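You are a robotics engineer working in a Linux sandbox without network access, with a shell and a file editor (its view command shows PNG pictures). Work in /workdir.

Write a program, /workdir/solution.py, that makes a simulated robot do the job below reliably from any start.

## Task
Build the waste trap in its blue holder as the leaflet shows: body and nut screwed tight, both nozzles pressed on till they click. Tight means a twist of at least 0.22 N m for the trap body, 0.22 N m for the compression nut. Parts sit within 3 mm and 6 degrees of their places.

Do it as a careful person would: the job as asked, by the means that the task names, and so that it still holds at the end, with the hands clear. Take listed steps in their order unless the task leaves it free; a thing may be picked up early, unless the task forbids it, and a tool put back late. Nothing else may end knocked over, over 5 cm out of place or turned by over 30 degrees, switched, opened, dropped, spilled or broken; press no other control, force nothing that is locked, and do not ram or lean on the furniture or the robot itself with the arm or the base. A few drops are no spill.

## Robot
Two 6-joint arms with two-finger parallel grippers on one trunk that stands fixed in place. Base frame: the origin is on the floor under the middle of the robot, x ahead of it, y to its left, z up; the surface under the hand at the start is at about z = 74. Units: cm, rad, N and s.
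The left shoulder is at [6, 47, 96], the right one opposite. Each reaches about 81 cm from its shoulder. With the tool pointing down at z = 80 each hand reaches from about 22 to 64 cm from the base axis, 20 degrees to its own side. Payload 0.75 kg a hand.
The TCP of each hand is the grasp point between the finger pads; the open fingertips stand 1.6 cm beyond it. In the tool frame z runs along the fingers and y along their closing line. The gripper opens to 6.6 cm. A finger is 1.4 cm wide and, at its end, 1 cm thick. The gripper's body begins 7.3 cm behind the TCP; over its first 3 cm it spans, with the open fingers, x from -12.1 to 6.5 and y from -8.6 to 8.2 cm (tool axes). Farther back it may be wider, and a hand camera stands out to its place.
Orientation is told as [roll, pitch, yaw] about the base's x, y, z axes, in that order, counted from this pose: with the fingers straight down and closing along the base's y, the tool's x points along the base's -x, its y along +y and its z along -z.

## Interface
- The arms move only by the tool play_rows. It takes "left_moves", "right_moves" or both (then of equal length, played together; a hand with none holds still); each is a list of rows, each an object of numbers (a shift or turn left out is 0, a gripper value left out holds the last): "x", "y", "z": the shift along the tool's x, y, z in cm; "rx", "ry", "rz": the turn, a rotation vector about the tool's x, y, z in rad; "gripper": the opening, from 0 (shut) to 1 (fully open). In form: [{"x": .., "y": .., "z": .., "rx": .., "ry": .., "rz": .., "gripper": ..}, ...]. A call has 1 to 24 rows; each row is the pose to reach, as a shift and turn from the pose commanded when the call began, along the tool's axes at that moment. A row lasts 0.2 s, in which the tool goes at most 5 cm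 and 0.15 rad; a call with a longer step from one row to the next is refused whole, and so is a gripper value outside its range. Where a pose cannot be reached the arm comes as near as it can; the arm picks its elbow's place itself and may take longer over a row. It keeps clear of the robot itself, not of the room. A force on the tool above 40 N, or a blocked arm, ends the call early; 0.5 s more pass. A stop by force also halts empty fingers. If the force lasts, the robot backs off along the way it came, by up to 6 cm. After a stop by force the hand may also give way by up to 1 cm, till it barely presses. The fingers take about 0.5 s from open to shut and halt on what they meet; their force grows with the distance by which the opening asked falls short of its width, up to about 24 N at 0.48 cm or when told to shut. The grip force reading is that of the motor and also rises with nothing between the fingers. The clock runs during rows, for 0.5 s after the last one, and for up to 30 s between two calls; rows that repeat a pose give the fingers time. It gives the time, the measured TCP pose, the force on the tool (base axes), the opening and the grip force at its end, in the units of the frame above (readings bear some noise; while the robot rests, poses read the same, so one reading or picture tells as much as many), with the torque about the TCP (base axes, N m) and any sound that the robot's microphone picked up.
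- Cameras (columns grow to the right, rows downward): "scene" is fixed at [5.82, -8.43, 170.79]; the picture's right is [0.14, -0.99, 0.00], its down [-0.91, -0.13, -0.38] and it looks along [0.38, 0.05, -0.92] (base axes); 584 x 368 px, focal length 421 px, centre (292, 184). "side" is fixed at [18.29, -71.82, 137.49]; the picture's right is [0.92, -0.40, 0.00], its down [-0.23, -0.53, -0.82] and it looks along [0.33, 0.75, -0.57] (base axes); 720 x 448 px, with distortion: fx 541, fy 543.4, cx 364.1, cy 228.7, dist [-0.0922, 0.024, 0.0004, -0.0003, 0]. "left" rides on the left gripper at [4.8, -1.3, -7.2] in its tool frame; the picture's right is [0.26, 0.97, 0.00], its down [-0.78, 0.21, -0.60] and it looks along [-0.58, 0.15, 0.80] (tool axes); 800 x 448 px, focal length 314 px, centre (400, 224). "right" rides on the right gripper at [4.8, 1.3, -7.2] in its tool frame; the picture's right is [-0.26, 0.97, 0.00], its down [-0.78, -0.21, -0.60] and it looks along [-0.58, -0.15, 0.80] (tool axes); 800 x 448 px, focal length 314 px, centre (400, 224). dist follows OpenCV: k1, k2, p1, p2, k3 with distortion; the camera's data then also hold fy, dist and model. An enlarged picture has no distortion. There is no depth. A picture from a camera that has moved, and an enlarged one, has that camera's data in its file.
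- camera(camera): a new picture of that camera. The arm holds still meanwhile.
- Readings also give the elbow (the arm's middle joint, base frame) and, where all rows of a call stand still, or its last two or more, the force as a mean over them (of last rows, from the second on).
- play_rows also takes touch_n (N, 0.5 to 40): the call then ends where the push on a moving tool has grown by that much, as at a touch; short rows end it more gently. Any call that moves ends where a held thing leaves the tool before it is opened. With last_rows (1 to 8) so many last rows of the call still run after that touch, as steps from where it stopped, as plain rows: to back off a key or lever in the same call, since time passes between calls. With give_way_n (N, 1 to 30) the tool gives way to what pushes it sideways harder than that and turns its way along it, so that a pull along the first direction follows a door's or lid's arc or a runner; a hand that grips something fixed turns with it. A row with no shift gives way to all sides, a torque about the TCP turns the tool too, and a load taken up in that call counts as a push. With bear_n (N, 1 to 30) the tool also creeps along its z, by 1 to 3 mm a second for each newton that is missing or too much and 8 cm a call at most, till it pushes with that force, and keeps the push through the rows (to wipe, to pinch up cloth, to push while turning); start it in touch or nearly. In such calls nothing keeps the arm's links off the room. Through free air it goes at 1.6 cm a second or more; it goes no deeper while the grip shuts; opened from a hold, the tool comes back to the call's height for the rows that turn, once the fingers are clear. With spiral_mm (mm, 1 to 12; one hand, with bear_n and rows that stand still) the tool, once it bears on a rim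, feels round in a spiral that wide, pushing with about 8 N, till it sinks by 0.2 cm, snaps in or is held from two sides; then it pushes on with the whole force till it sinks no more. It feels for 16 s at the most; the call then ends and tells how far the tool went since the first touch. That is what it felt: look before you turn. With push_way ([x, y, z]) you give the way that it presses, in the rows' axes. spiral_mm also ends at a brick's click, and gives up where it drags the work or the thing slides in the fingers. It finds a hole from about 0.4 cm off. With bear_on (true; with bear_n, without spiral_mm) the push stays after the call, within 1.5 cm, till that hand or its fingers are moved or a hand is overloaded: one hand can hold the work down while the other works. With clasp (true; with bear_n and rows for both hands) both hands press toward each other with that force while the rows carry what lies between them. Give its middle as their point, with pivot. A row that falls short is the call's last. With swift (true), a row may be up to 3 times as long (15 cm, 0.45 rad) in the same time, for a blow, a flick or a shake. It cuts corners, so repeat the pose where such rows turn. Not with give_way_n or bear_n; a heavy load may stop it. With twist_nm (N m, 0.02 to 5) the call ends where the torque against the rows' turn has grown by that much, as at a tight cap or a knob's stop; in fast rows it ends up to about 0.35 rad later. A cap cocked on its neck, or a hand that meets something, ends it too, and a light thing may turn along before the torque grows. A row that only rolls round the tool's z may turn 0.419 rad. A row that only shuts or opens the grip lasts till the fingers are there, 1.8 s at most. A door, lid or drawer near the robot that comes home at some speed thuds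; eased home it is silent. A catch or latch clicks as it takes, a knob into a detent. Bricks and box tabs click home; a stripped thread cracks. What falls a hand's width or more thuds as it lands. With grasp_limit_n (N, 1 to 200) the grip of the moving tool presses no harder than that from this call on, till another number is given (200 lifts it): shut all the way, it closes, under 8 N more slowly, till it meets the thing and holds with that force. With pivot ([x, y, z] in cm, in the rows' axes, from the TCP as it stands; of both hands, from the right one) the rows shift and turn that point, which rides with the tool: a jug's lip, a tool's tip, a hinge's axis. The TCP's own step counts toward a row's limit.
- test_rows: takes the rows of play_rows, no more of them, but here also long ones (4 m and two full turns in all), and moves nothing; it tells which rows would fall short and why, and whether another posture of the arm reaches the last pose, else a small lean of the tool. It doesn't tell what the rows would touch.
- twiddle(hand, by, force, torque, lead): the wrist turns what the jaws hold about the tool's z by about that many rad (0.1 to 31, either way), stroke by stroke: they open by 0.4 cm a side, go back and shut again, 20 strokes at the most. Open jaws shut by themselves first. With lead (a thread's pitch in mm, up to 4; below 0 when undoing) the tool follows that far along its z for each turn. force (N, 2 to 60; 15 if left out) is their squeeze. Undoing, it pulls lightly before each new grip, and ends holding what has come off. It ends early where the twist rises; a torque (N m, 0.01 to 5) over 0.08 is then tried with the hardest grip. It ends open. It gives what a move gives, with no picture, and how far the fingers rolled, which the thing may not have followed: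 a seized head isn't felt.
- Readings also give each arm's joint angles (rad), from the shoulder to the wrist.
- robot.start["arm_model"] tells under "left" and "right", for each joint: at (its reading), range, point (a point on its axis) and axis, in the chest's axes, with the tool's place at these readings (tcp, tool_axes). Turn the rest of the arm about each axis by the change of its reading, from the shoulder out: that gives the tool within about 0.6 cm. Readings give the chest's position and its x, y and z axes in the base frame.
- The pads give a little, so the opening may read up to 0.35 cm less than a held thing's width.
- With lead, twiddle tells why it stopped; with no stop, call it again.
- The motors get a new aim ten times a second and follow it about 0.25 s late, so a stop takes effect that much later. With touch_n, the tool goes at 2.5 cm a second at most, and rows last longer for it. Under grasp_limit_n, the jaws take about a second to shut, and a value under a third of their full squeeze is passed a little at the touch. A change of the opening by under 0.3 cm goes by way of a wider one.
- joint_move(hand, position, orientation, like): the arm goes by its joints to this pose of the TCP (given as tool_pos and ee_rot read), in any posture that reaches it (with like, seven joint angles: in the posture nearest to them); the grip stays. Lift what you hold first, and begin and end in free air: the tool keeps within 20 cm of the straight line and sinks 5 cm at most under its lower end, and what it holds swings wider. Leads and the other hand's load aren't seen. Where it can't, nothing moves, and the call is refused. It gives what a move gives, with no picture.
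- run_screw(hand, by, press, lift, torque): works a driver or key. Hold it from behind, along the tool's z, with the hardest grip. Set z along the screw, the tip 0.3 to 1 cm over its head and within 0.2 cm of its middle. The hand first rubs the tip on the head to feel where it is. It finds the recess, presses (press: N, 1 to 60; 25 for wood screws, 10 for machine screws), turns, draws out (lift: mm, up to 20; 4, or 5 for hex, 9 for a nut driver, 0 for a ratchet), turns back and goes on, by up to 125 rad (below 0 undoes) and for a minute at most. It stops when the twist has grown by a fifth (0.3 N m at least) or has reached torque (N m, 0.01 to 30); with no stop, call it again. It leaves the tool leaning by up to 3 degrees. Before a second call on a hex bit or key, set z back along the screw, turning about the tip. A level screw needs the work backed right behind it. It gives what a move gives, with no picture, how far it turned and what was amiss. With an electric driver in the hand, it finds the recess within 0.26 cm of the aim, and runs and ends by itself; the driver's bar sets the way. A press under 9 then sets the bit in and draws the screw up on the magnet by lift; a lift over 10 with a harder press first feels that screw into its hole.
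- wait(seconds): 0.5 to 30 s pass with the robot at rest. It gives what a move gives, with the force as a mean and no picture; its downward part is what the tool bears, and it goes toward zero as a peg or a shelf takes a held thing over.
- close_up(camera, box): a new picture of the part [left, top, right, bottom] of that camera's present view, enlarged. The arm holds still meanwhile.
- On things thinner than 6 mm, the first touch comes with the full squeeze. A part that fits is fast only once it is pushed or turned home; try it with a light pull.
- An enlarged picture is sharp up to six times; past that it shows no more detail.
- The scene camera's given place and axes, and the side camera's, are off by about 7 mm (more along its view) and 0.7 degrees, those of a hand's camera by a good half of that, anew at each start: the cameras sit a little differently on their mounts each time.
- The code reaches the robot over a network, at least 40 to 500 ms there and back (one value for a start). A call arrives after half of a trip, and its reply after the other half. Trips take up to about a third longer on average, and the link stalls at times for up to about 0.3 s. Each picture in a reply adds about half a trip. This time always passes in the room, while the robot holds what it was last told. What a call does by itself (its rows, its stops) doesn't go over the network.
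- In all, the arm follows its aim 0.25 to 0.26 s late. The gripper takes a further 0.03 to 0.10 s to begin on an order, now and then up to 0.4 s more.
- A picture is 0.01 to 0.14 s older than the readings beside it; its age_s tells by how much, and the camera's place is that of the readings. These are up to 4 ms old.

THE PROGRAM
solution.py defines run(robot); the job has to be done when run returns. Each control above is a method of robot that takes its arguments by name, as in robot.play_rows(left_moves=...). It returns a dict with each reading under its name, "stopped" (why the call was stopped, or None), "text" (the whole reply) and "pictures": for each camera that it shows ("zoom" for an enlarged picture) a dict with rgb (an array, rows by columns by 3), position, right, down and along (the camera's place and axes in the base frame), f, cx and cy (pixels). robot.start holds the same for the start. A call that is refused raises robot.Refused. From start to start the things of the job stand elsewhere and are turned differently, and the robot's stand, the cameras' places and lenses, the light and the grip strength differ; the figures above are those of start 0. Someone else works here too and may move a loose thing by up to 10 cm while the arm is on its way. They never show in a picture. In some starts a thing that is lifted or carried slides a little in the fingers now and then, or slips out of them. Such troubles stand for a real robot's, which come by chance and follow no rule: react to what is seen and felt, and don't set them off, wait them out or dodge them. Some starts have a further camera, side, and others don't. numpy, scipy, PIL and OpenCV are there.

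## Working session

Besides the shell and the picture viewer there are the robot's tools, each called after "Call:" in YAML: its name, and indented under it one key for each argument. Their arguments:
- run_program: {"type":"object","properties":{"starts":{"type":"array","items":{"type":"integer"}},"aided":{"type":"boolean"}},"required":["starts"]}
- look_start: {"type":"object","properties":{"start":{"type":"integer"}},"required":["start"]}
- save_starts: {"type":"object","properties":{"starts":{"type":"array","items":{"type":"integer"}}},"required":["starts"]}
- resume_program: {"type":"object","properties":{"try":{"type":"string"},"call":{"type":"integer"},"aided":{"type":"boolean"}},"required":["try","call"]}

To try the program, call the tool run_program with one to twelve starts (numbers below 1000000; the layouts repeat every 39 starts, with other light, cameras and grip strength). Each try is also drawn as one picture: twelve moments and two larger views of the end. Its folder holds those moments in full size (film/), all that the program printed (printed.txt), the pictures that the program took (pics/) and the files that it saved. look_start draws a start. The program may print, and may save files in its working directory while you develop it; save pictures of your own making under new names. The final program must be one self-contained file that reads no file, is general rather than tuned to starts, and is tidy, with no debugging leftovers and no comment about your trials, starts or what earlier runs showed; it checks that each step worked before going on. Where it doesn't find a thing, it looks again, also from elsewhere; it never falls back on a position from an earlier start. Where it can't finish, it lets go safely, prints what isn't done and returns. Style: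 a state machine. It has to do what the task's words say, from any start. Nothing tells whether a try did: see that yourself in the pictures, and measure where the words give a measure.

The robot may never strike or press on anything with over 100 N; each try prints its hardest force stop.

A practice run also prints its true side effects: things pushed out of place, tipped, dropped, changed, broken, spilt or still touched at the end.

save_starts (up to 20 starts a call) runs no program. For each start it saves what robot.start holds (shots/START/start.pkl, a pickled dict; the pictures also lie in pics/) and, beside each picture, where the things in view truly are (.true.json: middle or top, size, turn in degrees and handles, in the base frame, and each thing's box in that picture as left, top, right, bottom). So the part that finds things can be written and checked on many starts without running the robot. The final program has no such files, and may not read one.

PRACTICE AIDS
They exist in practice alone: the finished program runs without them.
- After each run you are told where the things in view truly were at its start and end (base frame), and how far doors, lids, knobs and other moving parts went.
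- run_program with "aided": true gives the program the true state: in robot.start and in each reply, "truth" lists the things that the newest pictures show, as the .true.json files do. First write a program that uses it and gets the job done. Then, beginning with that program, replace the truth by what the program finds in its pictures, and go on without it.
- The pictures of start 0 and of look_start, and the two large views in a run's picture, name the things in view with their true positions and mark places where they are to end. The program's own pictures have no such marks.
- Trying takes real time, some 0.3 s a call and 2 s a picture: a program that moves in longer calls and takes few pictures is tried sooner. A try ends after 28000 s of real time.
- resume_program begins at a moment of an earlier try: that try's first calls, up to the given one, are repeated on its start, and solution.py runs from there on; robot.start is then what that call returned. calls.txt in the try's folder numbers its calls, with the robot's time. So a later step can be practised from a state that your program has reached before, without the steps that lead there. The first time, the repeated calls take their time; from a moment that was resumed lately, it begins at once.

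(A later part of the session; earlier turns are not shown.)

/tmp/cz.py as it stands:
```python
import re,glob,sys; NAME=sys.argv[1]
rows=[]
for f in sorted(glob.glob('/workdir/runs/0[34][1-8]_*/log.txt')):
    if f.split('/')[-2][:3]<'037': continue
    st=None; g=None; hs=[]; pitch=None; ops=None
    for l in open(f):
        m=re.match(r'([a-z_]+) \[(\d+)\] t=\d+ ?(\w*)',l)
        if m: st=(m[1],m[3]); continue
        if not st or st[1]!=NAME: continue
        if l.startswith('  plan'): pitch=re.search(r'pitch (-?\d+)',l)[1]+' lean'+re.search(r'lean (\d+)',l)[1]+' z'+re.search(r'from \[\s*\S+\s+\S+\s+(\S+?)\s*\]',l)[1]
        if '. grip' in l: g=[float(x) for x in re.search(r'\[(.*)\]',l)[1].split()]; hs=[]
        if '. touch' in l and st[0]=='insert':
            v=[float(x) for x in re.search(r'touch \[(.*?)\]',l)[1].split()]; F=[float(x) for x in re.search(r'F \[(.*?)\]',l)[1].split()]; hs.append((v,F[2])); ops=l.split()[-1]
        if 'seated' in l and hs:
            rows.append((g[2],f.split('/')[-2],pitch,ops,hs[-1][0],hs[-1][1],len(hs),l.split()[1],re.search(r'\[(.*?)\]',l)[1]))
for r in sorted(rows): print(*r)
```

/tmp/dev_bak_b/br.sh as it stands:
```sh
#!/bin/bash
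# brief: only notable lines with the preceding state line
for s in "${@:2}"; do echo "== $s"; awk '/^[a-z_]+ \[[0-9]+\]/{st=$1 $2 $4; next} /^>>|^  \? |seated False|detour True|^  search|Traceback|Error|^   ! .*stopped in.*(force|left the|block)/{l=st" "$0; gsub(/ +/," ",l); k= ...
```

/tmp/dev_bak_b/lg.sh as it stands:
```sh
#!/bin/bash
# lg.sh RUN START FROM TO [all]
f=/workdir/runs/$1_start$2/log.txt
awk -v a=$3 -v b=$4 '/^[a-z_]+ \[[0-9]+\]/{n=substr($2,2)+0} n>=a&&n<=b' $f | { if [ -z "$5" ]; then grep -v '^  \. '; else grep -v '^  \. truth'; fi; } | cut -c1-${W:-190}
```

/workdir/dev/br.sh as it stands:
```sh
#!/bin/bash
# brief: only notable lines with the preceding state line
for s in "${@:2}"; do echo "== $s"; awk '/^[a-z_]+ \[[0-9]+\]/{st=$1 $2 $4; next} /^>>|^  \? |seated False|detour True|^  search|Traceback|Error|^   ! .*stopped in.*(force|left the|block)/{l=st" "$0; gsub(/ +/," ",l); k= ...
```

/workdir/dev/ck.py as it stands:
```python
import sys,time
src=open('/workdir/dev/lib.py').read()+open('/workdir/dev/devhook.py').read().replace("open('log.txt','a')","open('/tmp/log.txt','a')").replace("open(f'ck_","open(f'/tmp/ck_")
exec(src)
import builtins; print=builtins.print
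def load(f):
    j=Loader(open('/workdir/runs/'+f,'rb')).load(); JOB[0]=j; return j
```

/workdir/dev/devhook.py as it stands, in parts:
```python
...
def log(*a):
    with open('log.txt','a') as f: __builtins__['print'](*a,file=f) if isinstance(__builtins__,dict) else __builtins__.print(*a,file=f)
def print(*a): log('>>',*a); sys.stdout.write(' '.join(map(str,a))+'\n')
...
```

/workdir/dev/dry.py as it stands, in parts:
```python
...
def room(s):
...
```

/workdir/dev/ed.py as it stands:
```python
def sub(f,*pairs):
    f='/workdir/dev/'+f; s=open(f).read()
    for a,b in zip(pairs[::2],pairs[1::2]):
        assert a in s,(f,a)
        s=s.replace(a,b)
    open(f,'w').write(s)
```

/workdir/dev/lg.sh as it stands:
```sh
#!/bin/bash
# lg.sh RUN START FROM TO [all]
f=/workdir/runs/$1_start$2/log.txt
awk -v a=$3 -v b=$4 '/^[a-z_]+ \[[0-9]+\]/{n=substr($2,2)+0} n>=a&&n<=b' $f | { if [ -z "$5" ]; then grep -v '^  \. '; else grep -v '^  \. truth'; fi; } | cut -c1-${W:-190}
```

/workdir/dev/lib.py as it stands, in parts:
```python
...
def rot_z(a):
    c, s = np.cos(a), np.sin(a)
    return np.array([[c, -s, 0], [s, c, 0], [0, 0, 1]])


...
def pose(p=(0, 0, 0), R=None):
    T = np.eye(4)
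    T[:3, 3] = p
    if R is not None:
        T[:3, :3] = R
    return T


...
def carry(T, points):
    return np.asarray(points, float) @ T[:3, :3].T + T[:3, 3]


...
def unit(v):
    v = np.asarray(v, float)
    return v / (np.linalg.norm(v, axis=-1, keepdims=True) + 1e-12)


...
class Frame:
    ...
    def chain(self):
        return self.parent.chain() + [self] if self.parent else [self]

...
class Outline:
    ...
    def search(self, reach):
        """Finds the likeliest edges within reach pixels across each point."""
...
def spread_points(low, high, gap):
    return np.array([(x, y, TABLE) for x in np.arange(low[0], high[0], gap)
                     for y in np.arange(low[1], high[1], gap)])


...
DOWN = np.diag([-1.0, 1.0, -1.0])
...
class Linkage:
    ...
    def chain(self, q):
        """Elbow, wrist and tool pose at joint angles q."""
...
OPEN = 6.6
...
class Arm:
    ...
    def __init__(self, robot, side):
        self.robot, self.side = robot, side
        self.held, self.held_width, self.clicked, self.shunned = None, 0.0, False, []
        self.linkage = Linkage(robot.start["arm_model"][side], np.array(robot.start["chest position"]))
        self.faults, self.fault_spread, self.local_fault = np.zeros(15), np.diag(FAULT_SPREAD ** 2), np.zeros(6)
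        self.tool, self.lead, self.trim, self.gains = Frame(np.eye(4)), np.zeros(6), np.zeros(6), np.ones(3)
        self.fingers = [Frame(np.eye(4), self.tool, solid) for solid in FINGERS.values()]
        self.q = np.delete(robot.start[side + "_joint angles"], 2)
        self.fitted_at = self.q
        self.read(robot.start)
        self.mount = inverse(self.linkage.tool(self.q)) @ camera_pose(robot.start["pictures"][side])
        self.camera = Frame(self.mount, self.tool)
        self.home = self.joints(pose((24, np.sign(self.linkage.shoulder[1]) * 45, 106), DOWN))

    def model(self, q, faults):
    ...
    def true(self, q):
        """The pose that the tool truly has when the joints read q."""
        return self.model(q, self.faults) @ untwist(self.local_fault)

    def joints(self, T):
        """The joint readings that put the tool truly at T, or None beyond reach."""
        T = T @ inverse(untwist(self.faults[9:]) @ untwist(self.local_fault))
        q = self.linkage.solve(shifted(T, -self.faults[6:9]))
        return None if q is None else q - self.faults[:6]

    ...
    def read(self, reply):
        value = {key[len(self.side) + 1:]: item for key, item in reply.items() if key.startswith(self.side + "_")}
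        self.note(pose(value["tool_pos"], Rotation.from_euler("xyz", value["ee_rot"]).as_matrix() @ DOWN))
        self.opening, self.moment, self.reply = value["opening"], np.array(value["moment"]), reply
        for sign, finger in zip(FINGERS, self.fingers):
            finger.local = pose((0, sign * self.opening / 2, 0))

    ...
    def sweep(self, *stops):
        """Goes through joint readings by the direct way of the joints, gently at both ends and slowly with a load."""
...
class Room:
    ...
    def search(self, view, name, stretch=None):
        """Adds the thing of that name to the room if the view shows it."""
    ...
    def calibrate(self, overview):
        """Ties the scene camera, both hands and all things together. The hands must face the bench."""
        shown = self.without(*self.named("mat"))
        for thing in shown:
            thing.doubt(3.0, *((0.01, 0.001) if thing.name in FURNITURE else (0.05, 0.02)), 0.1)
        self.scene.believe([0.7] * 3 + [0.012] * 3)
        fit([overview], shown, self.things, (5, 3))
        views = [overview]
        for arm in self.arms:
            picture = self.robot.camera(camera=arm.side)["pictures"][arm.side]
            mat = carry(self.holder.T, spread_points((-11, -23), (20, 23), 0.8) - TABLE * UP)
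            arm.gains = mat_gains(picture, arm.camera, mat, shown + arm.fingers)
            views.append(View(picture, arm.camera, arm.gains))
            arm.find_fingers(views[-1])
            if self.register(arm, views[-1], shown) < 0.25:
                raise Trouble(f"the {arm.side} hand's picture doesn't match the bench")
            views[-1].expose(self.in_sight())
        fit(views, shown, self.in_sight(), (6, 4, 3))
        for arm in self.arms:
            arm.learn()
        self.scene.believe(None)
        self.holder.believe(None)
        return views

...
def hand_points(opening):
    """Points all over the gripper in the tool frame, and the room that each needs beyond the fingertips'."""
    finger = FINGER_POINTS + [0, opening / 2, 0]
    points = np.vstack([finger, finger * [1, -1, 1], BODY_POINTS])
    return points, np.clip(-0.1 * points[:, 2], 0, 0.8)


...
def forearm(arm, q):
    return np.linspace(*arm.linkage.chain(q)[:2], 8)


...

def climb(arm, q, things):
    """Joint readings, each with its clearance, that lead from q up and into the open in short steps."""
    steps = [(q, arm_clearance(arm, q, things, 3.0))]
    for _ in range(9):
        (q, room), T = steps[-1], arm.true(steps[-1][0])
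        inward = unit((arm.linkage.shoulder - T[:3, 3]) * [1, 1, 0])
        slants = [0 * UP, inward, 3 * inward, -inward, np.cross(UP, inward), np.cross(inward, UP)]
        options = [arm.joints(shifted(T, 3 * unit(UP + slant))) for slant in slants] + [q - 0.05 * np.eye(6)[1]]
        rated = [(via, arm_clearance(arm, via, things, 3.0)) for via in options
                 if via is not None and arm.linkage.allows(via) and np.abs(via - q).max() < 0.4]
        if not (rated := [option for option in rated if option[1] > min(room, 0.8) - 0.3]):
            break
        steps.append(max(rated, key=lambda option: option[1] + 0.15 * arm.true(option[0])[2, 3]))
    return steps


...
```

View /tmp/m.png

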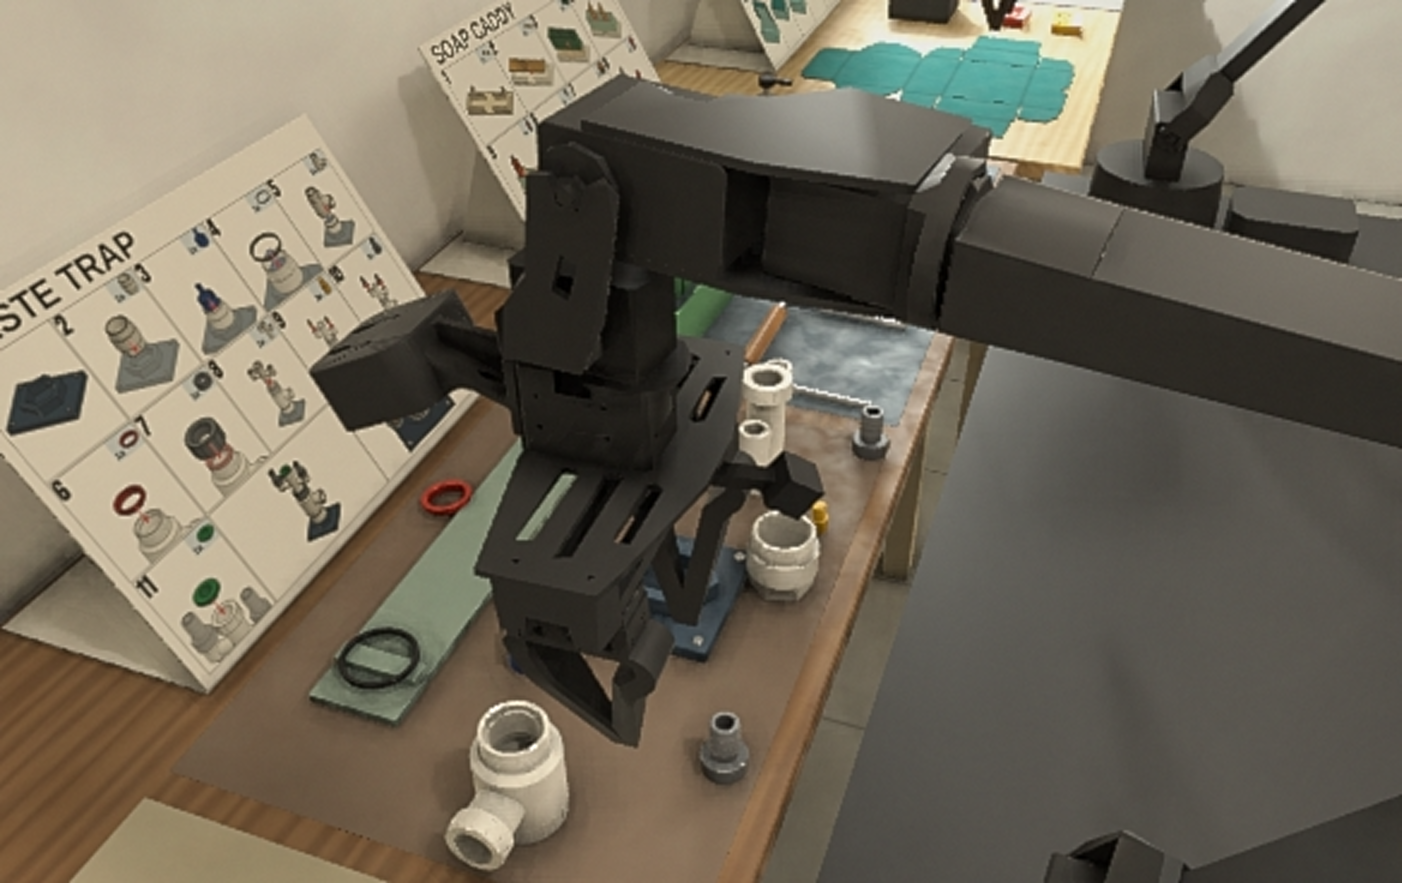

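```bash
cd /workdir; cat > /tmp/cams.py <<'E'
import glob,json,re,numpy as np
seen={}
for f in glob.glob('runs/*/pics/000_scene.json')+glob.glob('shots/*/pics/000_scene.json'):
    s=int(re.search(r'(?:start|shots/)(\d+)',f)[1]); seen[s]=json.load(open(f))
print(len(seen))
rows=sorted((round(c['position'][1]),s,s%39,np.round(c['position']).tolist(),np.round(c['along'],2).tolist(),round(c['f'])) for s,c in seen.items())
for r in rows[:22]+[('...',)]+rows[-26:]: print(*r[1:])
P=np.array([c['position'] for c in seen.values()]); print(P.min(0),P.max(0))
import collections
print(np.histogram(P[:,1],np.arange(-100,101,10)))
E
python3 /tmp/cams.py; cat dev/p6_linkage.py
```

```text
162
15 15 [5.0, -35.0, 200.0] [0.27, 0.32, -0.91] 506
349 37 [13.0, -33.0, 172.0] [0.25, 0.31, -0.92] 386
315 3 [28.0, -31.0, 172.0] [0.15, 0.22, -0.97] 445
345 33 [6.0, -30.0, 204.0] [0.25, 0.21, -0.94] 506
375 24 [12.0, -30.0, 203.0] [0.18, 0.22, -0.96] 506
7 7 [20.0, -29.0, 201.0] [0.18, 0.29, -0.94] 506
37 37 [12.0, -28.0, 174.0] [0.28, 0.22, -0.94] 364
313 1 [18.0, -28.0, 167.0] [0.17, 0.36, -0.92] 444
238 4 [-3.0, -25.0, 199.0] [0.29, 0.25, -0.93] 506
33 33 [21.0, -24.0, 172.0] [0.17, 0.23, -0.96] 458
10 10 [29.0, -23.0, 171.0] [0.1, 0.28, -0.95] 401
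200 5 [26.0, -23.0, 170.0] [0.12, 0.21, -0.97] 376
371 20 [-9.0, -23.0, 208.0] [0.36, 0.09, -0.93] 506
323 11 [-6.0, -22.0, 204.0] [0.36, 0.14, -0.92] 506
32 32 [24.0, -21.0, 173.0] [0.15, 0.16, -0.98] 451
275 2 [20.0, -21.0, 174.0] [0.25, 0.21, -0.94] 472
68 29 [27.0, -20.0, 169.0] [0.19, 0.25, -0.95] 465
206 11 [17.0, -20.0, 175.0] [0.24, 0.15, -0.96] 362
326 14 [31.0, -20.0, 171.0] [0.17, 0.36, -0.92] 454
276 3 [24.0, -18.0, 173.0] [0.17, 0.06, -0.98] 362
317 5 [10.0, -18.0, 169.0] [0.26, 0.17, -0.95] 350
372 21 [59.0, -18.0, 175.0] [-0.12, 0.24, -0.96] 352

366 15 [26.0, 19.0, 173.0] [0.1, -0.23, -0.97] 473
279 6 [26.0, 20.0, 173.0] [0.18, -0.23, -0.96] 472
318 6 [31.0, 20.0, 173.0] [0.12, -0.23, -0.97] 473
342 30 [30.0, 20.0, 174.0] [0.17, -0.19, -0.97] 506
174 18 [44.0, 21.0, 172.0] [-0.08, -0.19, -0.98] 393
290 17 [49.0, 22.0, 171.0] [-0.13, -0.27, -0.95] 368
327 15 [23.0, 22.0, 172.0] [0.12, -0.24, -0.96] 434
13 13 [18.0, 23.0, 173.0] [0.17, -0.16, -0.97] 397
203 8 [55.0, 23.0, 167.0] [-0.13, -0.27, -0.95] 506
364 13 [2.0, 23.0, 168.0] [0.38, -0.2, -0.91] 456
26 26 [27.0, 24.0, 172.0] [0.14, -0.25, -0.96] 506
108 30 [28.0, 24.0, 173.0] [0.19, -0.23, -0.95] 506
19 19 [27.0, 25.0, 173.0] [0.14, -0.3, -0.94] 506
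31 31 [30.0, 25.0, 176.0] [0.09, -0.15, -0.98] 482
34 34 [33.0, 25.0, 174.0] [0.12, -0.27, -0.95] 436
282 9 [28.0, 25.0, 174.0] [0.12, -0.21, -0.97] 448
334 22 [7.0, 25.0, 206.0] [0.25, -0.14, -0.96] 506
358 7 [23.0, 26.0, 171.0] [0.17, -0.23, -0.96] 330
322 10 [58.0, 27.0, 173.0] [-0.16, -0.3, -0.94] 362
347 35 [56.0, 27.0, 171.0] [-0.16, -0.3, -0.94] 403
378 27 [32.0, 28.0, 171.0] [0.13, -0.24, -0.96] 450
69 30 [25.0, 29.0, 170.0] [0.23, -0.29, -0.93] 506
365 14 [29.0, 35.0, 175.0] [0.18, -0.31, -0.93] 450
321 9 [5.0, 36.0, 203.0] [0.27, -0.26, -0.93] 506
339 27 [68.0, 47.0, 200.0] [-0.2, -0.32, -0.93] 506
373 22 [11.0, 76.0, 139.0] [0.28, -0.76, -0.59] 498
[ -8.54 -34.67 138.85] [ 76.7   75.58 212.2 ]
(array([ 0,  0,  0,  0,  0,  0,  5, 12, 28, 35, 26, 34, 18,  2,  1,  0,  0,
        1,  0,  0]), array([-100,  -90,  -80,  -70,  -60,  -50,  -40,  -30,  -20,  -10,    0,
         10,   20,   30,   40,   50,   60,   70,   80,   90,  100]))
# ---------------------------------------------------------------- arm geometry

UPPER_ARM, FOREARM, WRIST = np.array([5.955, 0.0, 30.0]), 30.0, 19.97
DOWN = np.diag([-1.0, 1.0, -1.0])


def hand_axes(yaw, pitch=0.0):
    """Tool axes with the fingers down, then swung toward the heading yaw by pitch."""
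    return rot_z(yaw) @ rot_y(-pitch) @ DOWN


class Linkage:
    """The six joints of one arm."""

    def __init__(self, model, chest):
        self.shoulder = np.array(model["point"][1]) + chest
        self.sense = -np.sign(model["axis"][0][2])
        self.limits = np.delete(np.array(model["range"]), 2, axis=0)

    def chain(self, q):
        """Elbow, wrist and tool pose at joint angles q."""
        R = rot_z(-self.sense * q[0]) @ rot_y(q[1])
        elbow = self.shoulder + R @ UPPER_ARM
        R = R @ rot_y(q[2] - np.pi / 2)
        wrist = elbow + FOREARM * R[:, 0]
        R = R @ rot_x(-self.sense * q[3]) @ rot_y(q[4]) @ rot_x(-self.sense * q[5])
        return elbow, wrist, pose(wrist + WRIST * R[:, 0], R @ rot_y(np.pi / 2))

    def tool(self, q):
        return self.chain(q)[2]

    def solve(self, T):
        """Joint angles for a tool pose, elbow up and wrist bent down, or None beyond reach."""
        w = T[:3, 3] - WRIST * T[:3, 2] - self.shoulder
        upper, span = np.linalg.norm(UPPER_ARM), np.linalg.norm(w)
        if not 12 < span < upper + FOREARM - 0.01:
            return None
        bearing, r = np.arctan2(w[1], w[0]), np.hypot(w[0], w[1])
        tip = np.arctan2(r, w[2]) - np.arccos((upper ** 2 + span ** 2 - FOREARM ** 2) / (2 * upper * span))
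        slope = np.arctan2(upper * np.cos(tip) - w[2], r - upper * np.sin(tip))
        q1 = tip - np.arctan2(UPPER_ARM[0], UPPER_ARM[2])
        W = (rot_z(bearing) @ rot_y(slope)).T @ T[:3, :3] @ rot_y(-np.pi / 2)
        rolls = np.arctan2(W[1, 0], -W[2, 0]), np.arctan2(W[0, 1], W[0, 2])
        return np.array([-self.sense * bearing, q1, slope + np.pi / 2 - q1, -self.sense * rolls[0],
                         np.arccos(np.clip(W[0, 0], -1, 1)), -self.sense * rolls[1]])

    def allows(self, q, margin=0.0):
        """Whether q keeps off the joints' stops, a stretched elbow and a straight wrist."""
        inside = (q > self.limits[:, 0] + 0.03 + margin) & (q < self.limits[:, 1] - 0.03 - margin)
        return inside.all() and q[2] > 0.36 + margin and q[4] > 0.15 + margin

    def bearing(self, p):
        return np.arctan2(p[1] - self.shoulder[1], p[0] - self.shoulder[0])
```

Call:
save_starts:
  starts: [5000,5001,5002,5003,5004,5005,5006,5007,5008,5009,5010,5011,5012,5013,5014,5015,5016,5017,5018,5019]

```text
shots/5000: start.pkl, pics/000_scene.true.json, pics/000_right.true.json, pics/000_left.true.json, pics/000_side.true.json
shots/5001: start.pkl, pics/000_scene.true.json, pics/000_right.true.json, pics/000_left.true.json, pics/000_side.true.json
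shots/5002: start.pkl, pics/000_scene.true.json, pics/000_right.true.json, pics/000_left.true.json, pics/000_side.true.json
shots/5003: start.pkl, pics/000_scene.true.json, pics/000_right.true.json, pics/000_left.true.json, pics/000_side.true.json
shots/5004: start.pkl, pics/000_scene.true.json, pics/000_right.true.json, pics/000_left.true.json, pics/000_side.true.json
shots/5005: start.pkl, pics/000_scene.true.json, pics/000_right.true.json, pics/000_left.true.json, pics/000_side.true.json
shots/5006: start.pkl, pics/000_scene.true.json, pics/000_right.true.json, pics/000_left.true.json, pics/000_side.true.json
shots/5007: start.pkl, pics/000_scene.true.json, pics/000_right.true.json, pics/000_left.true.json, pics/000_side.true.json
shots/5008: start.pkl, pics/000_scene.true.json, pics/000_right.true.json, pics/000_left.true.json, pics/000_side.true.json
shots/5009: start.pkl, pics/000_scene.true.json, pics/000_right.true.json, pics/000_left.true.json, pics/000_side.true.json
shots/5010: start.pkl, pics/000_scene.true.json, pics/000_right.true.json, pics/000_left.true.json, pics/000_side.true.json
shots/5011: start.pkl, pics/000_scene.true.json, pics/000_right.true.json, pics/000_left.true.json, pics/000_side.true.json
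shots/5012: start.pkl, pics/000_scene.true.json, pics/000_right.true.json, pics/000_left.true.json, pics/000_side.true.json
shots/5013: start.pkl, pics/000_scene.true.json, pics/000_right.true.json, pics/000_left.true.json, pics/000_side.true.json
shots/5014: start.pkl, pics/000_scene.true.json, pics/000_right.true.json, pics/000_left.true.json, pics/000_side.true.json
shots/5015: start.pkl, pics/000_scene.true.json, pics/000_right.true.json, pics/000_left.true.json, pics/000_side.true.json
shots/5016: start.pkl, pics/000_scene.true.json, pics/000_right.true.json, pics/000_left.true.json, pics/000_side.true.json
shots/5017: start.pkl, pics/000_scene.true.json, pics/000_right.true.json, pics/000_left.true.json, pics/000_side.true.json
shots/5018: start.pkl, pics/000_scene.true.json, pics/000_right.true.json, pics/000_left.true.json, pics/000_side.true.json
shots/5019: start.pkl, pics/000_scene.true.json, pics/000_right.true.json, pics/000_left.true.json, pics/000_side.true.json
```

```bash
cd /workdir; python3 /tmp/cams.py | tail -12; for f in runs/0{37,38,42,43,44,46,47}_*/log.txt; do awk -v f=$f '/^[a-z_]+ \[[0-9]+\]/{st=$1} st=="survey" && /search .*None/{print f,$0}' $f; done; python3 -c "
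import pickle; s=pickle.load(open('shots/5000/start.pkl','rb')); print(s['arm_model']['left']['range'], s['arm_model']['left']['point'])"
```

```text
5014 22 [6.0, 27.0, 168.0] [0.36, -0.24, -0.9] 478
378 27 [32.0, 28.0, 171.0] [0.13, -0.24, -0.96] 450
69 30 [25.0, 29.0, 170.0] [0.23, -0.29, -0.93] 506
5006 14 [28.0, 32.0, 176.0] [0.2, -0.29, -0.94] 458
365 14 [29.0, 35.0, 175.0] [0.18, -0.31, -0.93] 450
321 9 [5.0, 36.0, 203.0] [0.27, -0.26, -0.93] 506
339 27 [68.0, 47.0, 200.0] [-0.2, -0.32, -0.93] 506
373 22 [11.0, 76.0, 139.0] [0.28, -0.76, -0.59] 498
[ -8.54 -34.67 138.85] [ 76.7   75.58 212.2 ]
(array([ 0,  0,  0,  0,  0,  0,  5, 14, 29, 37, 31, 42, 19,  3,  1,  0,  0,
        1,  0,  0]), array([-100,  -90,  -80,  -70,  -60,  -50,  -40,  -30,  -20,  -10,    0,
         10,   20,   30,   40,   50,   60,   70,   80,   90,  100]))
[[-3.05433, 3.05433], [-1.81514, 1.22173], [0.0, 0.0], [0.03491, 3.10669], [-3.05433, 3.05433], [-1.8326, 2.19911], [-3.05433, 3.05433]] [[6.0, 47.0, -4.8], [6.0, 47.0, 0.0], [6.0, 47.0, 0.0], [14.08, 36.86, 27.7], [26.53, 21.23, 28.48], [32.76, 13.42, 28.87], [32.65, 13.57, 18.4]]
```

```bash
cd /workdir; cat >> /tmp/cams.py <<'E'
by=collections.defaultdict(list)
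for s,c in seen.items(): by[s%39].append(round(c['position'][2]))
for k in sorted(by,key=lambda k:-np.mean([z>190 or z<150 for z in by[k]]))[:14]: print(k,sorted(by[k]))
E
python3 /tmp/cams.py | tail -14; cat dev/d2.sh; for s in 368 369 370 371 372 374 375 376 377 378 379; do echo "== $s"; grep -A6 "^hover" runs/047_start$s/log.txt | grep -m40 felt | awk 'NR%2==1{printf "%s ", $3}'; echo; done
```

```text
38 [206, 207]
4 [172, 172, 199, 208, 208]
27 [171, 172, 200, 209]
33 [172, 204]
11 [175, 175, 175, 204, 212]
0 [171, 171, 176, 204, 210]
19 [173, 174, 178, 206, 209]
24 [168, 172, 173, 203, 207]
16 [170, 172, 173, 173, 205, 206]
10 [171, 171, 173, 174, 203, 209]
9 [170, 174, 175, 176, 203, 206]
22 [139, 168, 170, 173, 174, 206]
17 [169, 171, 171, 172, 173, 208, 208]
26 [169, 170, 172, 203]
cd /workdir/dev; cat p[0-9a-z]_*.py > lib.py; m=$1; shift; A=(); B=(); i=0; for s in "$@"; do if ((i++%2)); then B+=($s); else A+=($s); fi; done
export OMP_NUM_THREADS=1 OPENBLAS_NUM_THREADS=1; python3 dry.py $m ${A[@]} > /tmp/a.txt 2>&1 & python3 dry.py $m ${B[@]} > /tmp/b.txt 2>&1; wait; cat /tmp/a.txt /tmp/b.txt | sort -s -n
== 368
+1.24 +2.15 +2.02 +2.06 +1.31 +0.91 +2.50 +2.21 +2.59 +1.98 +1.57 +2.06 
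== 369
+1.62 +1.74 +1.80 +2.10 +1.76 +1.87 +2.02 +1.85 +2.05 +1.85 +1.93 +1.58 
== 370
+1.82 +2.12 +1.89 +2.65 +1.75 +2.15 +2.25 +1.75 +1.36 +2.06 +1.54 +2.28 
== 371
+1.87 +2.42 +1.54 +2.44 +2.51 +2.18 +2.02 +1.76 +1.68 +1.71 +1.20 +2.06 
== 372
+1.95 +1.88 +2.43 +1.73 +2.16 +2.28 +1.91 +2.01 +1.95 +1.97 +2.17 +2.94 
== 374
+1.97 +1.87 +1.69 +1.99 +1.43 +1.77 +2.05 +1.21 +2.28 +2.01 +2.18 +1.87 +2.06 
== 375
+1.40 +2.33 +1.71 +1.77 +2.02 +2.07 +2.37 +2.34 +1.97 +2.08 +1.29 +2.01 +1.59 
== 376
+1.82 +2.00 +1.87 +1.83 +1.61 +2.11 +2.13 +1.65 +1.96 +2.12 +2.08 +1.83 
== 377
+1.97 +2.15 +1.90 +2.35 +1.53 +2.22 +2.32 +2.19 +2.13 +1.58 +1.24 
== 378
+1.76 +1.79 +1.64 +2.85 +1.79 +1.91 +2.02 +2.11 +2.16 +2.39 +1.80 +1.34 
== 379
+1.93 +2.38 +1.60 +2.21 +1.88 +2.51 +1.87 +2.38 +1.73 +2.10 +1.84 +2.43 
```

```bash
cd /workdir/dev; cat > /tmp/hide.py <<'E'
exec(open('/workdir/dev/ck.py').read())
import glob,json,re
seen={}
for f in glob.glob('/workdir/runs/*/pics/000_scene.json')+glob.glob('/workdir/shots/*/pics/000_scene.json'):
    s=int(re.search(r'(?:start|shots/)(\d+)',f)[1]); seen[s]=np.array(json.load(open(f))['position'])
seen[-1]=seen[373]*[1,-1,1]
for k,e in enumerate([(40,75,139),(-10,60,139),(-25,30,139),(-30,0,139),(25,80,150),(0,50,165),(-20,-45,150)]): seen[-2-k]=np.array(e,float)
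j=load('047_start368/'+sorted(os.listdir('/workdir/runs/047_start368'))[1])
def hides(arm,q,eye,points):
    elbow,wrist,T=arm.linkage.chain(q)
    body=np.vstack([carry(T,hand_points(OPEN)[0]),np.linspace(elbow,wrist,8),np.linspace(arm.linkage.shoulder,elbow,8)])-eye
    along=body@unit(points-eye).T
    return (((body**2).sum(1)[:,None]-along**2<9)&(along>0)).any(axis=0).mean()
pts=spread_points((26,-35),(66,40),3.0); rows=[]
print([a.home for a in j.arms],[a.linkage.sense for a in j.arms])
for s,e in seen.items():
    for a in j.arms:
        side=np.sign(a.linkage.shoulder[1])
        h=[hides(a,a.home+np.eye(6)[0]*t*side*a.linkage.sense,e,pts) for t in (0,1.2,1.5,1.8,-1.5)]
        rows.append((round(h[0],3),s,a.side,e.round(),np.round(h[1:],2)))
for r in sorted(rows,key=lambda r:-r[0])[:22]: print(*r)
a=j.arms[0]; print(a.true(a.home+np.eye(6)[0]*1.5*a.linkage.sense)[:3,3])
E
python3 /tmp/hide.py
```

```text
[array([ 0.11, -0.59,  2.11,  0.  ,  1.63,  0.11]), array([ 0.11, -0.59,  2.11,  0.  ,  1.63,  0.11])] [np.float64(1.0), np.float64(-1.0)]
0.886 -1 right [ 11. -76. 139.] [0.09 0.   0.   0.29]
0.849 373 left [ 11.  76. 139.] [0.08 0.   0.   0.3 ]
0.631 -6 left [ 25.  80. 150.] [0. 0. 0. 0.]
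0.586 -3 left [-10.  60. 139.] [0.87 0.78 0.7  0.71]
0.223 -7 left [  0.  50. 165.] [0.29 0.07 0.   0.  ]
0.203 -2 left [ 40.  75. 139.] [0. 0. 0. 0.]
0.057 -8 right [-20. -45. 150.] [0.72 0.9  0.86 0.28]
0.04 321 left [  5.  36. 203.] [0.04 0.   0.   0.  ]
0.017 349 right [ 13. -33. 172.] [0.05 0.   0.   0.  ]
0.017 15 right [  5. -35. 200.] [0.06 0.   0.   0.  ]
0.014 365 left [ 29.  35. 175.] [0. 0. 0. 0.]
0.011 345 right [  6. -30. 204.] [0.04 0.   0.   0.  ]
0.011 375 right [ 12. -30. 203.] [0.01 0.   0.   0.  ]
0.006 69 left [ 25.  29. 170.] [0. 0. 0. 0.]
0.006 334 left [  7.  25. 206.] [0.03 0.   0.   0.  ]
0.006 5006 left [ 28.  32. 176.] [0. 0. 0. 0.]
0.0 313 left [ 18. -28. 167.] [0. 0. 0. 0.]
0.0 313 right [ 18. -28. 167.] [0.01 0.   0.   0.  ]
0.0 357 left [ 65.  12. 170.] [0. 0. 0. 0.]
0.0 357 right [ 65.  12. 170.] [0. 0. 0. 0.]
0.0 280 left [ 34. -14. 171.] [0. 0. 0. 0.]
0.0 280 right [ 34. -14. 171.] [0. 0. 0. 0.]
[  4.65  29.66 106.41]
```

```bash
cd /workdir/dev; sed -i "s/<'037'/<'047'/" /tmp/cz.py; for n in cone washer; do python3 /tmp/cz.py $n | cut -c1-110; done; bash br.sh 047 372 374 375 | cut -c1-170; n=$(grep -B40 "get round the nozzle" ../runs/047_start372/log.txt | grep "^choose" | tail -1 | grep -o '\[[0-9]*\]' | tr -d '[]'); bash lg.sh 047 372 $n $((n+32)) all
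```

```text
1.07 047_start374 6 lean0 z74.44 4.11 [0.01, 0.07, 7.46] 4.0 2 True -0.05 -0.03  7.43
1.08 047_start368 6 lean14 z87.8 4.15 [-0.04, -0.02, 7.63] 6.0 2 True -0.04 -0.06  7.42
1.09 047_start369 6 lean9 z87.74 4.13 [0.04, 0.01, 7.45] 4.0 3 True  0.   -0.05  7.41
1.15 047_start370 6 lean9 z87.7 4.17 [0.11, 0.18, 7.39] 4.0 4 True -0.04 -0.04  7.45
1.15 047_start372 6 lean8 z87.73 4.19 [-0.09, 0.1, 7.43] 7.0 3 True -0.05  0.01  7.41
1.15 047_start378 6 lean12 z87.71 4.17 [0.17, 0.09, 7.53] 7.0 4 True -0.01  0.01  7.43
1.19 047_start375 11 lean9 z87.7 4.15 [0.24, -0.06, 7.68] 11.0 4 True -0.01 -0.05  7.44
1.23 047_start379 6 lean11 z87.72 4.19 [0.07, 0.03, 7.47] 5.0 4 True -0.04 -0.02  7.43
1.25 047_start376 6 lean13 z87.74 4.15 [-0.06, 0.01, 7.4] 5.0 3 True -0.03 -0.02  7.39
1.27 047_start371 6 lean10 z87.8 4.14 [-0.09, 0.06, 7.4] 6.0 4 True -0.02 -0.05  7.38
1.26 047_start368 11 lean14 z95.54 3.89 [0.03, 0.08, 11.01] 6.0 1 True  0.03 -0.   10.75
1.27 047_start372 11 lean14 z95.67 3.89 [-0.05, -0.19, 11.16] 7.0 6 True  0.03  0.01 10.81
1.27 047_start374 6 lean12 z95.59 3.9 [-0.07, 0.01, 10.98] 4.0 3 True  0.01  0.01 10.83
1.34 047_start369 6 lean13 z95.62 3.86 [0.01, -0.06, 11.08] 4.0 3 True  0.01  0.03 10.85
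1.42 047_start375 6 lean1 z95.71 3.87 [-0.14, -0.05, 10.84] 3.0 1 True -0.01 -0.05 10.76
1.59 047_start379 11 lean12 z95.55 3.84 [-0.01, -0.06, 10.76] 6.0 2 True  0.05 -0.   10.81
== 372
hover[27]bottom >> RIM bottom [-0. 0.16 2.78] lean 0.3 yaw 23 F [1. 2. 2.] op 5.47
check[41]bottom ? pin bottom 0.50 -> 0.61 moved [-0.06 0.26 0.04] lean 2->6
check[41]bottom >> Setback: the bottom isn't home yet
check[41]bottom seated False bottom [-0.09 0.28 2.7 ] lean 5.8 yaw 28 (seat 1.2)
hover[231]cone >> RIM cone [0.28 0.13 7.87] lean 0.2 yaw -15 F [1. 2. 5.] op 4.16
check[246]cone ? pin cone 0.34 -> 0.65 moved [-0. -0.18 -0.04] lean 0->8
check[246]cone >> Setback: the cone isn't home yet
check[246]cone seated False cone [0.27 0.06 7.56] lean 8.3 yaw -15 (seat 7.42)
fetch[424]nozzle ? pin nozzle 0.00 -> 0.56 moved [-2.07 8.09 0.02] lean 0->5
fetch[426]nozzle >> Setback: the fingers don't get round the nozzle
search[440]nozzle ? truly [([43.3, -14.7, 76.2], 0), ([66.0, -24.8, 76.2], 0)]
fetch[532]washer ? pin washer 0.13 -> 0.67 moved [-0.16 0.03 0.22] lean 1->24
fetch[534]washer ? pin washer 0.22 -> 0.37 moved [ 0.4 0.08 -0.3 ] lean 27->29
hover[546]washer >> RIM washer [ 0.27 0.15 11.62] lean 0.3 yaw 60 F [ 2. -0. 5.] op 3.85
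check[561]washer ? pin washer 0.13 -> 0.62 moved [-0.37 0.1 -0.19] lean 0->14
check[561]washer >> Setback: the washer isn't home yet
check[561]washer seated False washer [ 0.11 0.4 11.33] lean 14.1 yaw 60 (seat 10.77)
fetch[562]washer ? pin washer 0.50 -> 0.68 moved [ 0.09 -0.05 -0.04] lean 14->10
finish[605] >> The trap is built.
== 374
survey[0]bottom search pipe: [62.19 -3.65 78.83] lean 56
hover[26]bottom >> RIM bottom [-0.05 0.1 2.74] lean 0.5 yaw 22 F [ 0. -1. 5.] op 5.53
check[41]bottom ? pin bottom 0.56 -> 0.63 moved [-0.12 0.04 -0. ] lean 2->4
check[41]bottom >> Setback: the bottom isn't home yet
check[41]bottom seated False bottom [-0.16 0.05 2.68] lean 3.6 yaw 22 (seat 1.2)
choose[126]body plan left score -0.37 pitch 0 detour True from [43.92 7.02 74.47] lean 0 cone to [31.72 27.57 74. ] lean 0 cpu 3.1
choose[148]body plan left score -0.68 pitch 6 detour True from [27.15 10.9 76.22] lean 0 nozzle to [33.83 35.55 74. ] lean 0 cpu 7.7
hover[250]cone >> RIM cone [0.15 0.36 7.82] lean 0.2 yaw -31 F [ 1. -1. 8.] op 4.13
check[261]cone ? pin cone 0.47 -> 0.70 moved [ 0.16 -0.11 -0.28] lean 0->11
check[261]cone >> Setback: the cone isn't home yet
check[261]cone seated False cone [0.24 0.34 7.68] lean 10.8 yaw -31 (seat 7.42)
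fetch[262]cone ? pin cone 0.47 -> 0.63 moved [ 0.02 -0.02 0.09] lean 11->14
stuck[282]cone >> Setback: the cone doesn't go in
hover[304]cone ? pin cone 0.31 -> 0.59 moved [ 0. 0.03 -0.36] lean 2->2
choose[395]pipe plan right score -2.22 pitch 100 detour True from [61.47 -3.11 78.59] lean 55 pipe to [30.57 -2.72 77.07] lean 90 cpu 3.0
fetch[395]pipe ? sight True [([61.2, -2.9, 78.6], 55)]
fetch[395]pipe ? truly [([61.7, -3.2, 78.6], 54)]
set_down[412]pipe ? pin pipe 0.14 -> 0.56 moved [ 0.02 1. -1.17] lean 90->88
set_down[412]pipe ? sight True [([31.3, -7.3, 76.0], 88)]
set_down[412]pipe ? truly [([31.6, -7.5, 75.9], 87)]
hover[586]washer >> RIM washer [ 0.08 -0.32 11.48] lean 0.3 yaw -31 F [ 11. -11. 3.] op 3.89
check[598]washer ? pin washer 0.51 -> 0.78 moved [ 0.22 -0.03 -0.09] lean 0->12
check[598]washer >> Setback: the washer isn't home yet
check[598]washer seated False washer [-0.02 -0.27 11.28] lean 11.9 yaw -31 (seat 10.77)
finish[622] >> The trap is built.
== 375
hover[25]bottom >> RIM bottom [-0.08 0.05 2.81] lean 0.1 yaw 23 F [-2. 4. 2.] op 5.53
check[40]bottom ? pin bottom 0.17 -> 0.30 moved [-0.02 0.1 -0.47] lean 1->12
check[40]bottom >> Setback: the bottom isn't home yet
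check[40]bottom seated False bottom [0.02 0.09 2.07] lean 11.7 yaw 17 (seat 1.2)
fetch[44]bottom ? pin bottom 0.28 -> 0.52 moved [-0.81 0.1 0.25] lean 15->29
stuck[67]bottom >> Setback: the bottom doesn't go in
choose[166]body plan right score -0.78 pitch 29 detour True from [ 35.36 -10.75 75.4 ] lean 0 valve to [ 43.69 -17.56 74. ] lean 0 cpu 6.1
choose[186]body plan left score -0.96 pitch 6 detour True from [27.06 -3.05 76.22] lean 0 nozzle to [27.34 16.27 74. ] lean 0 cpu 10.3
hover[288]cone >> RIM cone [0.23 0.32 7.76] lean 0.3 yaw 1 F [2. 3. 6.] op 4.19
check[302]cone ? pin cone 0.33 -> 0.66 moved [ 0.15 -0.08 -0.06] lean 0->9
check[302]cone >> Setback: the cone isn't home yet
check[302]cone seated False cone [0.21 0.27 7.58] lean 9.5 yaw 1 (seat 7.42)
fetch[303]cone ? pin cone 0.40 -> 0.63 moved [ 0.05 -0.04 0.02] lean 10->10
hover[462]valve ? pin valve 0.47 -> 0.54 moved [ 0.01 -0.02 -0.08] lean 0->5
stuck[479]valve ? pin pipe 0.19 -> 0.38 moved [ 0.1 -0.24 0.03] lean 0->3
stuck[479]valve >> Setback: the valve doesn't go in
hover[481]valve ? pin pipe 0.21 -> 0.62 moved [-0. 0.11 -0. ] lean 3->0
fetch[504]nozzle ? pin nozzle 0.29
hover[516]nozzle ? pin nozzle 0.36 -> 0.44 moved [-0.15 0.25 0.13] lean 1->3
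hover[579]washer >> RIM washer [-0.26 -0.22 11.5 ] lean 0.2 yaw -30 F [12. 13. 7.] op 3.88
check[594]washer >> Setback: the washer isn't home yet
check[594]washer seated False washer [-0.08 -0.07 11.37] lean 0.1 yaw -30 (seat 10.77)
fetch[595]washer ? pin washer 0.48 -> 0.71 moved [ 0.12 -0.15 -0.1 ] lean 1->12
finish[630] >> The trap is built.
choose [426] t=916 nozzle
  plan right score -0.40 pitch 20 detour False from [ 65.65 -25.39  76.2 ] lean 0 nozzle to [41.19  0.45 92.77] lean 0 cpu 1.9
fetch [426] t=916 nozzle
  . look 428 r [-0.05 -0.05  0.01] [-0.  -0.1  0.2] 
  . pin nozzle 0.54
  . look 430 r [ 0.01  0.03 -0.02] [-0.   0.  -0.1] 
  . pin nozzle 0.48
>> Setback: the fingers don't get round the nozzle
recover [437] t=940 nozzle
search [440] t=945 nozzle
  ? truly [([43.3, -14.7, 76.2], 0), ([66.0, -24.8, 76.2], 0)]
choose [448] t=950 nozzle
  plan right score -1.15 pitch -11 detour False from [ 65.67 -25.36  76.2 ] lean 0 nozzle to [41.19  0.45 92.77] lean 0 cpu 1.8
fetch [448] t=950 nozzle
  . look 451 r [0.06 0.08 0.03] [-0.2  0.   0.2] board[-0.13  0.05  0.  ] [-0.  -0.  -0.2]
  . pin nozzle 0.49
choose [451] t=962 nozzle
  plan right score -1.27 pitch 20 detour False from [ 65.7  -25.41  76.19] lean 0 nozzle to [41.19  0.45 92.77] lean 0 cpu 2.1
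fetch [451] t=962 nozzle
  . look 454 r [ 0.01 -0.01 -0.03] [-0.  -0.1  0.1] board[0.12 0.01 0.  ] [0.  0.  0.4] leaflet[-0.12  0.02 -0.  ] [ 0.  -0.  -0.5]
  . pin nozzle 0.51
  . look 456 r [-0.01 -0.01  0.02] [ 0.   0.1 -0.1] 
  . pin nozzle 0.54
  . grip 1.84 of 2.08 [-0.02  0.03  2.48]
  . look 463 r [-0.01 -0.   -0.02] [-0. -0.  0.] 
  . pin nozzle 0.50
```

```bash
cd /workdir/dev; python3 - <<'E'
from ed import sub
sub('p7_arm.py','''        self.home = self.joints(pose((24, np.sign(self.linkage.shoulder[1]) * 45, 106), DOWN))
''','',
'''        self.fitted_at = self.q
        self.read''','''        self.fitted_at = self.home = self.q
        self.read''')
sub('p9_plan.py','''def climb(arm, q, things):''','''def parkings(arm, eye):
    """Joint readings off the bench, ahead of the shoulder or swung in. The first hide least of it from the eye."""
    shoulder, rays, rated = arm.linkage.shoulder, unit(spread_points((26, -35), (66, 40), 3.0) - eye), []
    for turn in (0.0, 1.5):
        R = rot_z(-np.sign(shoulder[1]) * turn)
        q = arm.joints(pose(shoulder + R @ (18, -2 * np.sign(shoulder[1]), 10), R @ DOWN))
        points = np.vstack([carry(arm.true(q), hand_points(OPEN)[0]), forearm(arm, q)])
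        hidden = (np.linalg.norm(np.cross(points[:, None] - eye, rays), axis=2) < 3).any(axis=0)
        rated.append((hidden.mean() + 0.05 * turn, q))
    return [q for _, q in sorted(rated, key=lambda option: option[0])]


def climb(arm, q, things):''')
sub('pb_job.py','''        for arm in self.arms:
            arm.sweep(arm.home)
''','''        for arm in self.arms:
            arm.home = parkings(arm, room.scene.T[:3, 3])[self.setbacks // 4 % 2]
            arm.sweep(arm.home)
''')
E
cat >> devhook.py <<'E'
_parkings=parkings; INWARD=False
def parkings(arm,eye):
    p=_parkings(arm,eye); log('  parks',arm.side,[arm.true(q)[:3,3].round() for q in p])
    return sorted(p,key=lambda q:-abs(q[0])) if INWARD and eye[2]>150 else p
E
bash mk.sh; echo 'INWARD=True' >> ../solution.py; awk 'length>120' lib.py; python3 - <<'E'
import pickle,glob,json,numpy as np
print({tuple(np.round(pickle.load(open(f,'rb'))['chest position'],1)) for f in glob.glob('/workdir/shots/*/start.pkl')})
E
```

```text
{(np.float64(-0.0), np.float64(-0.0), np.float64(96.0))}
```

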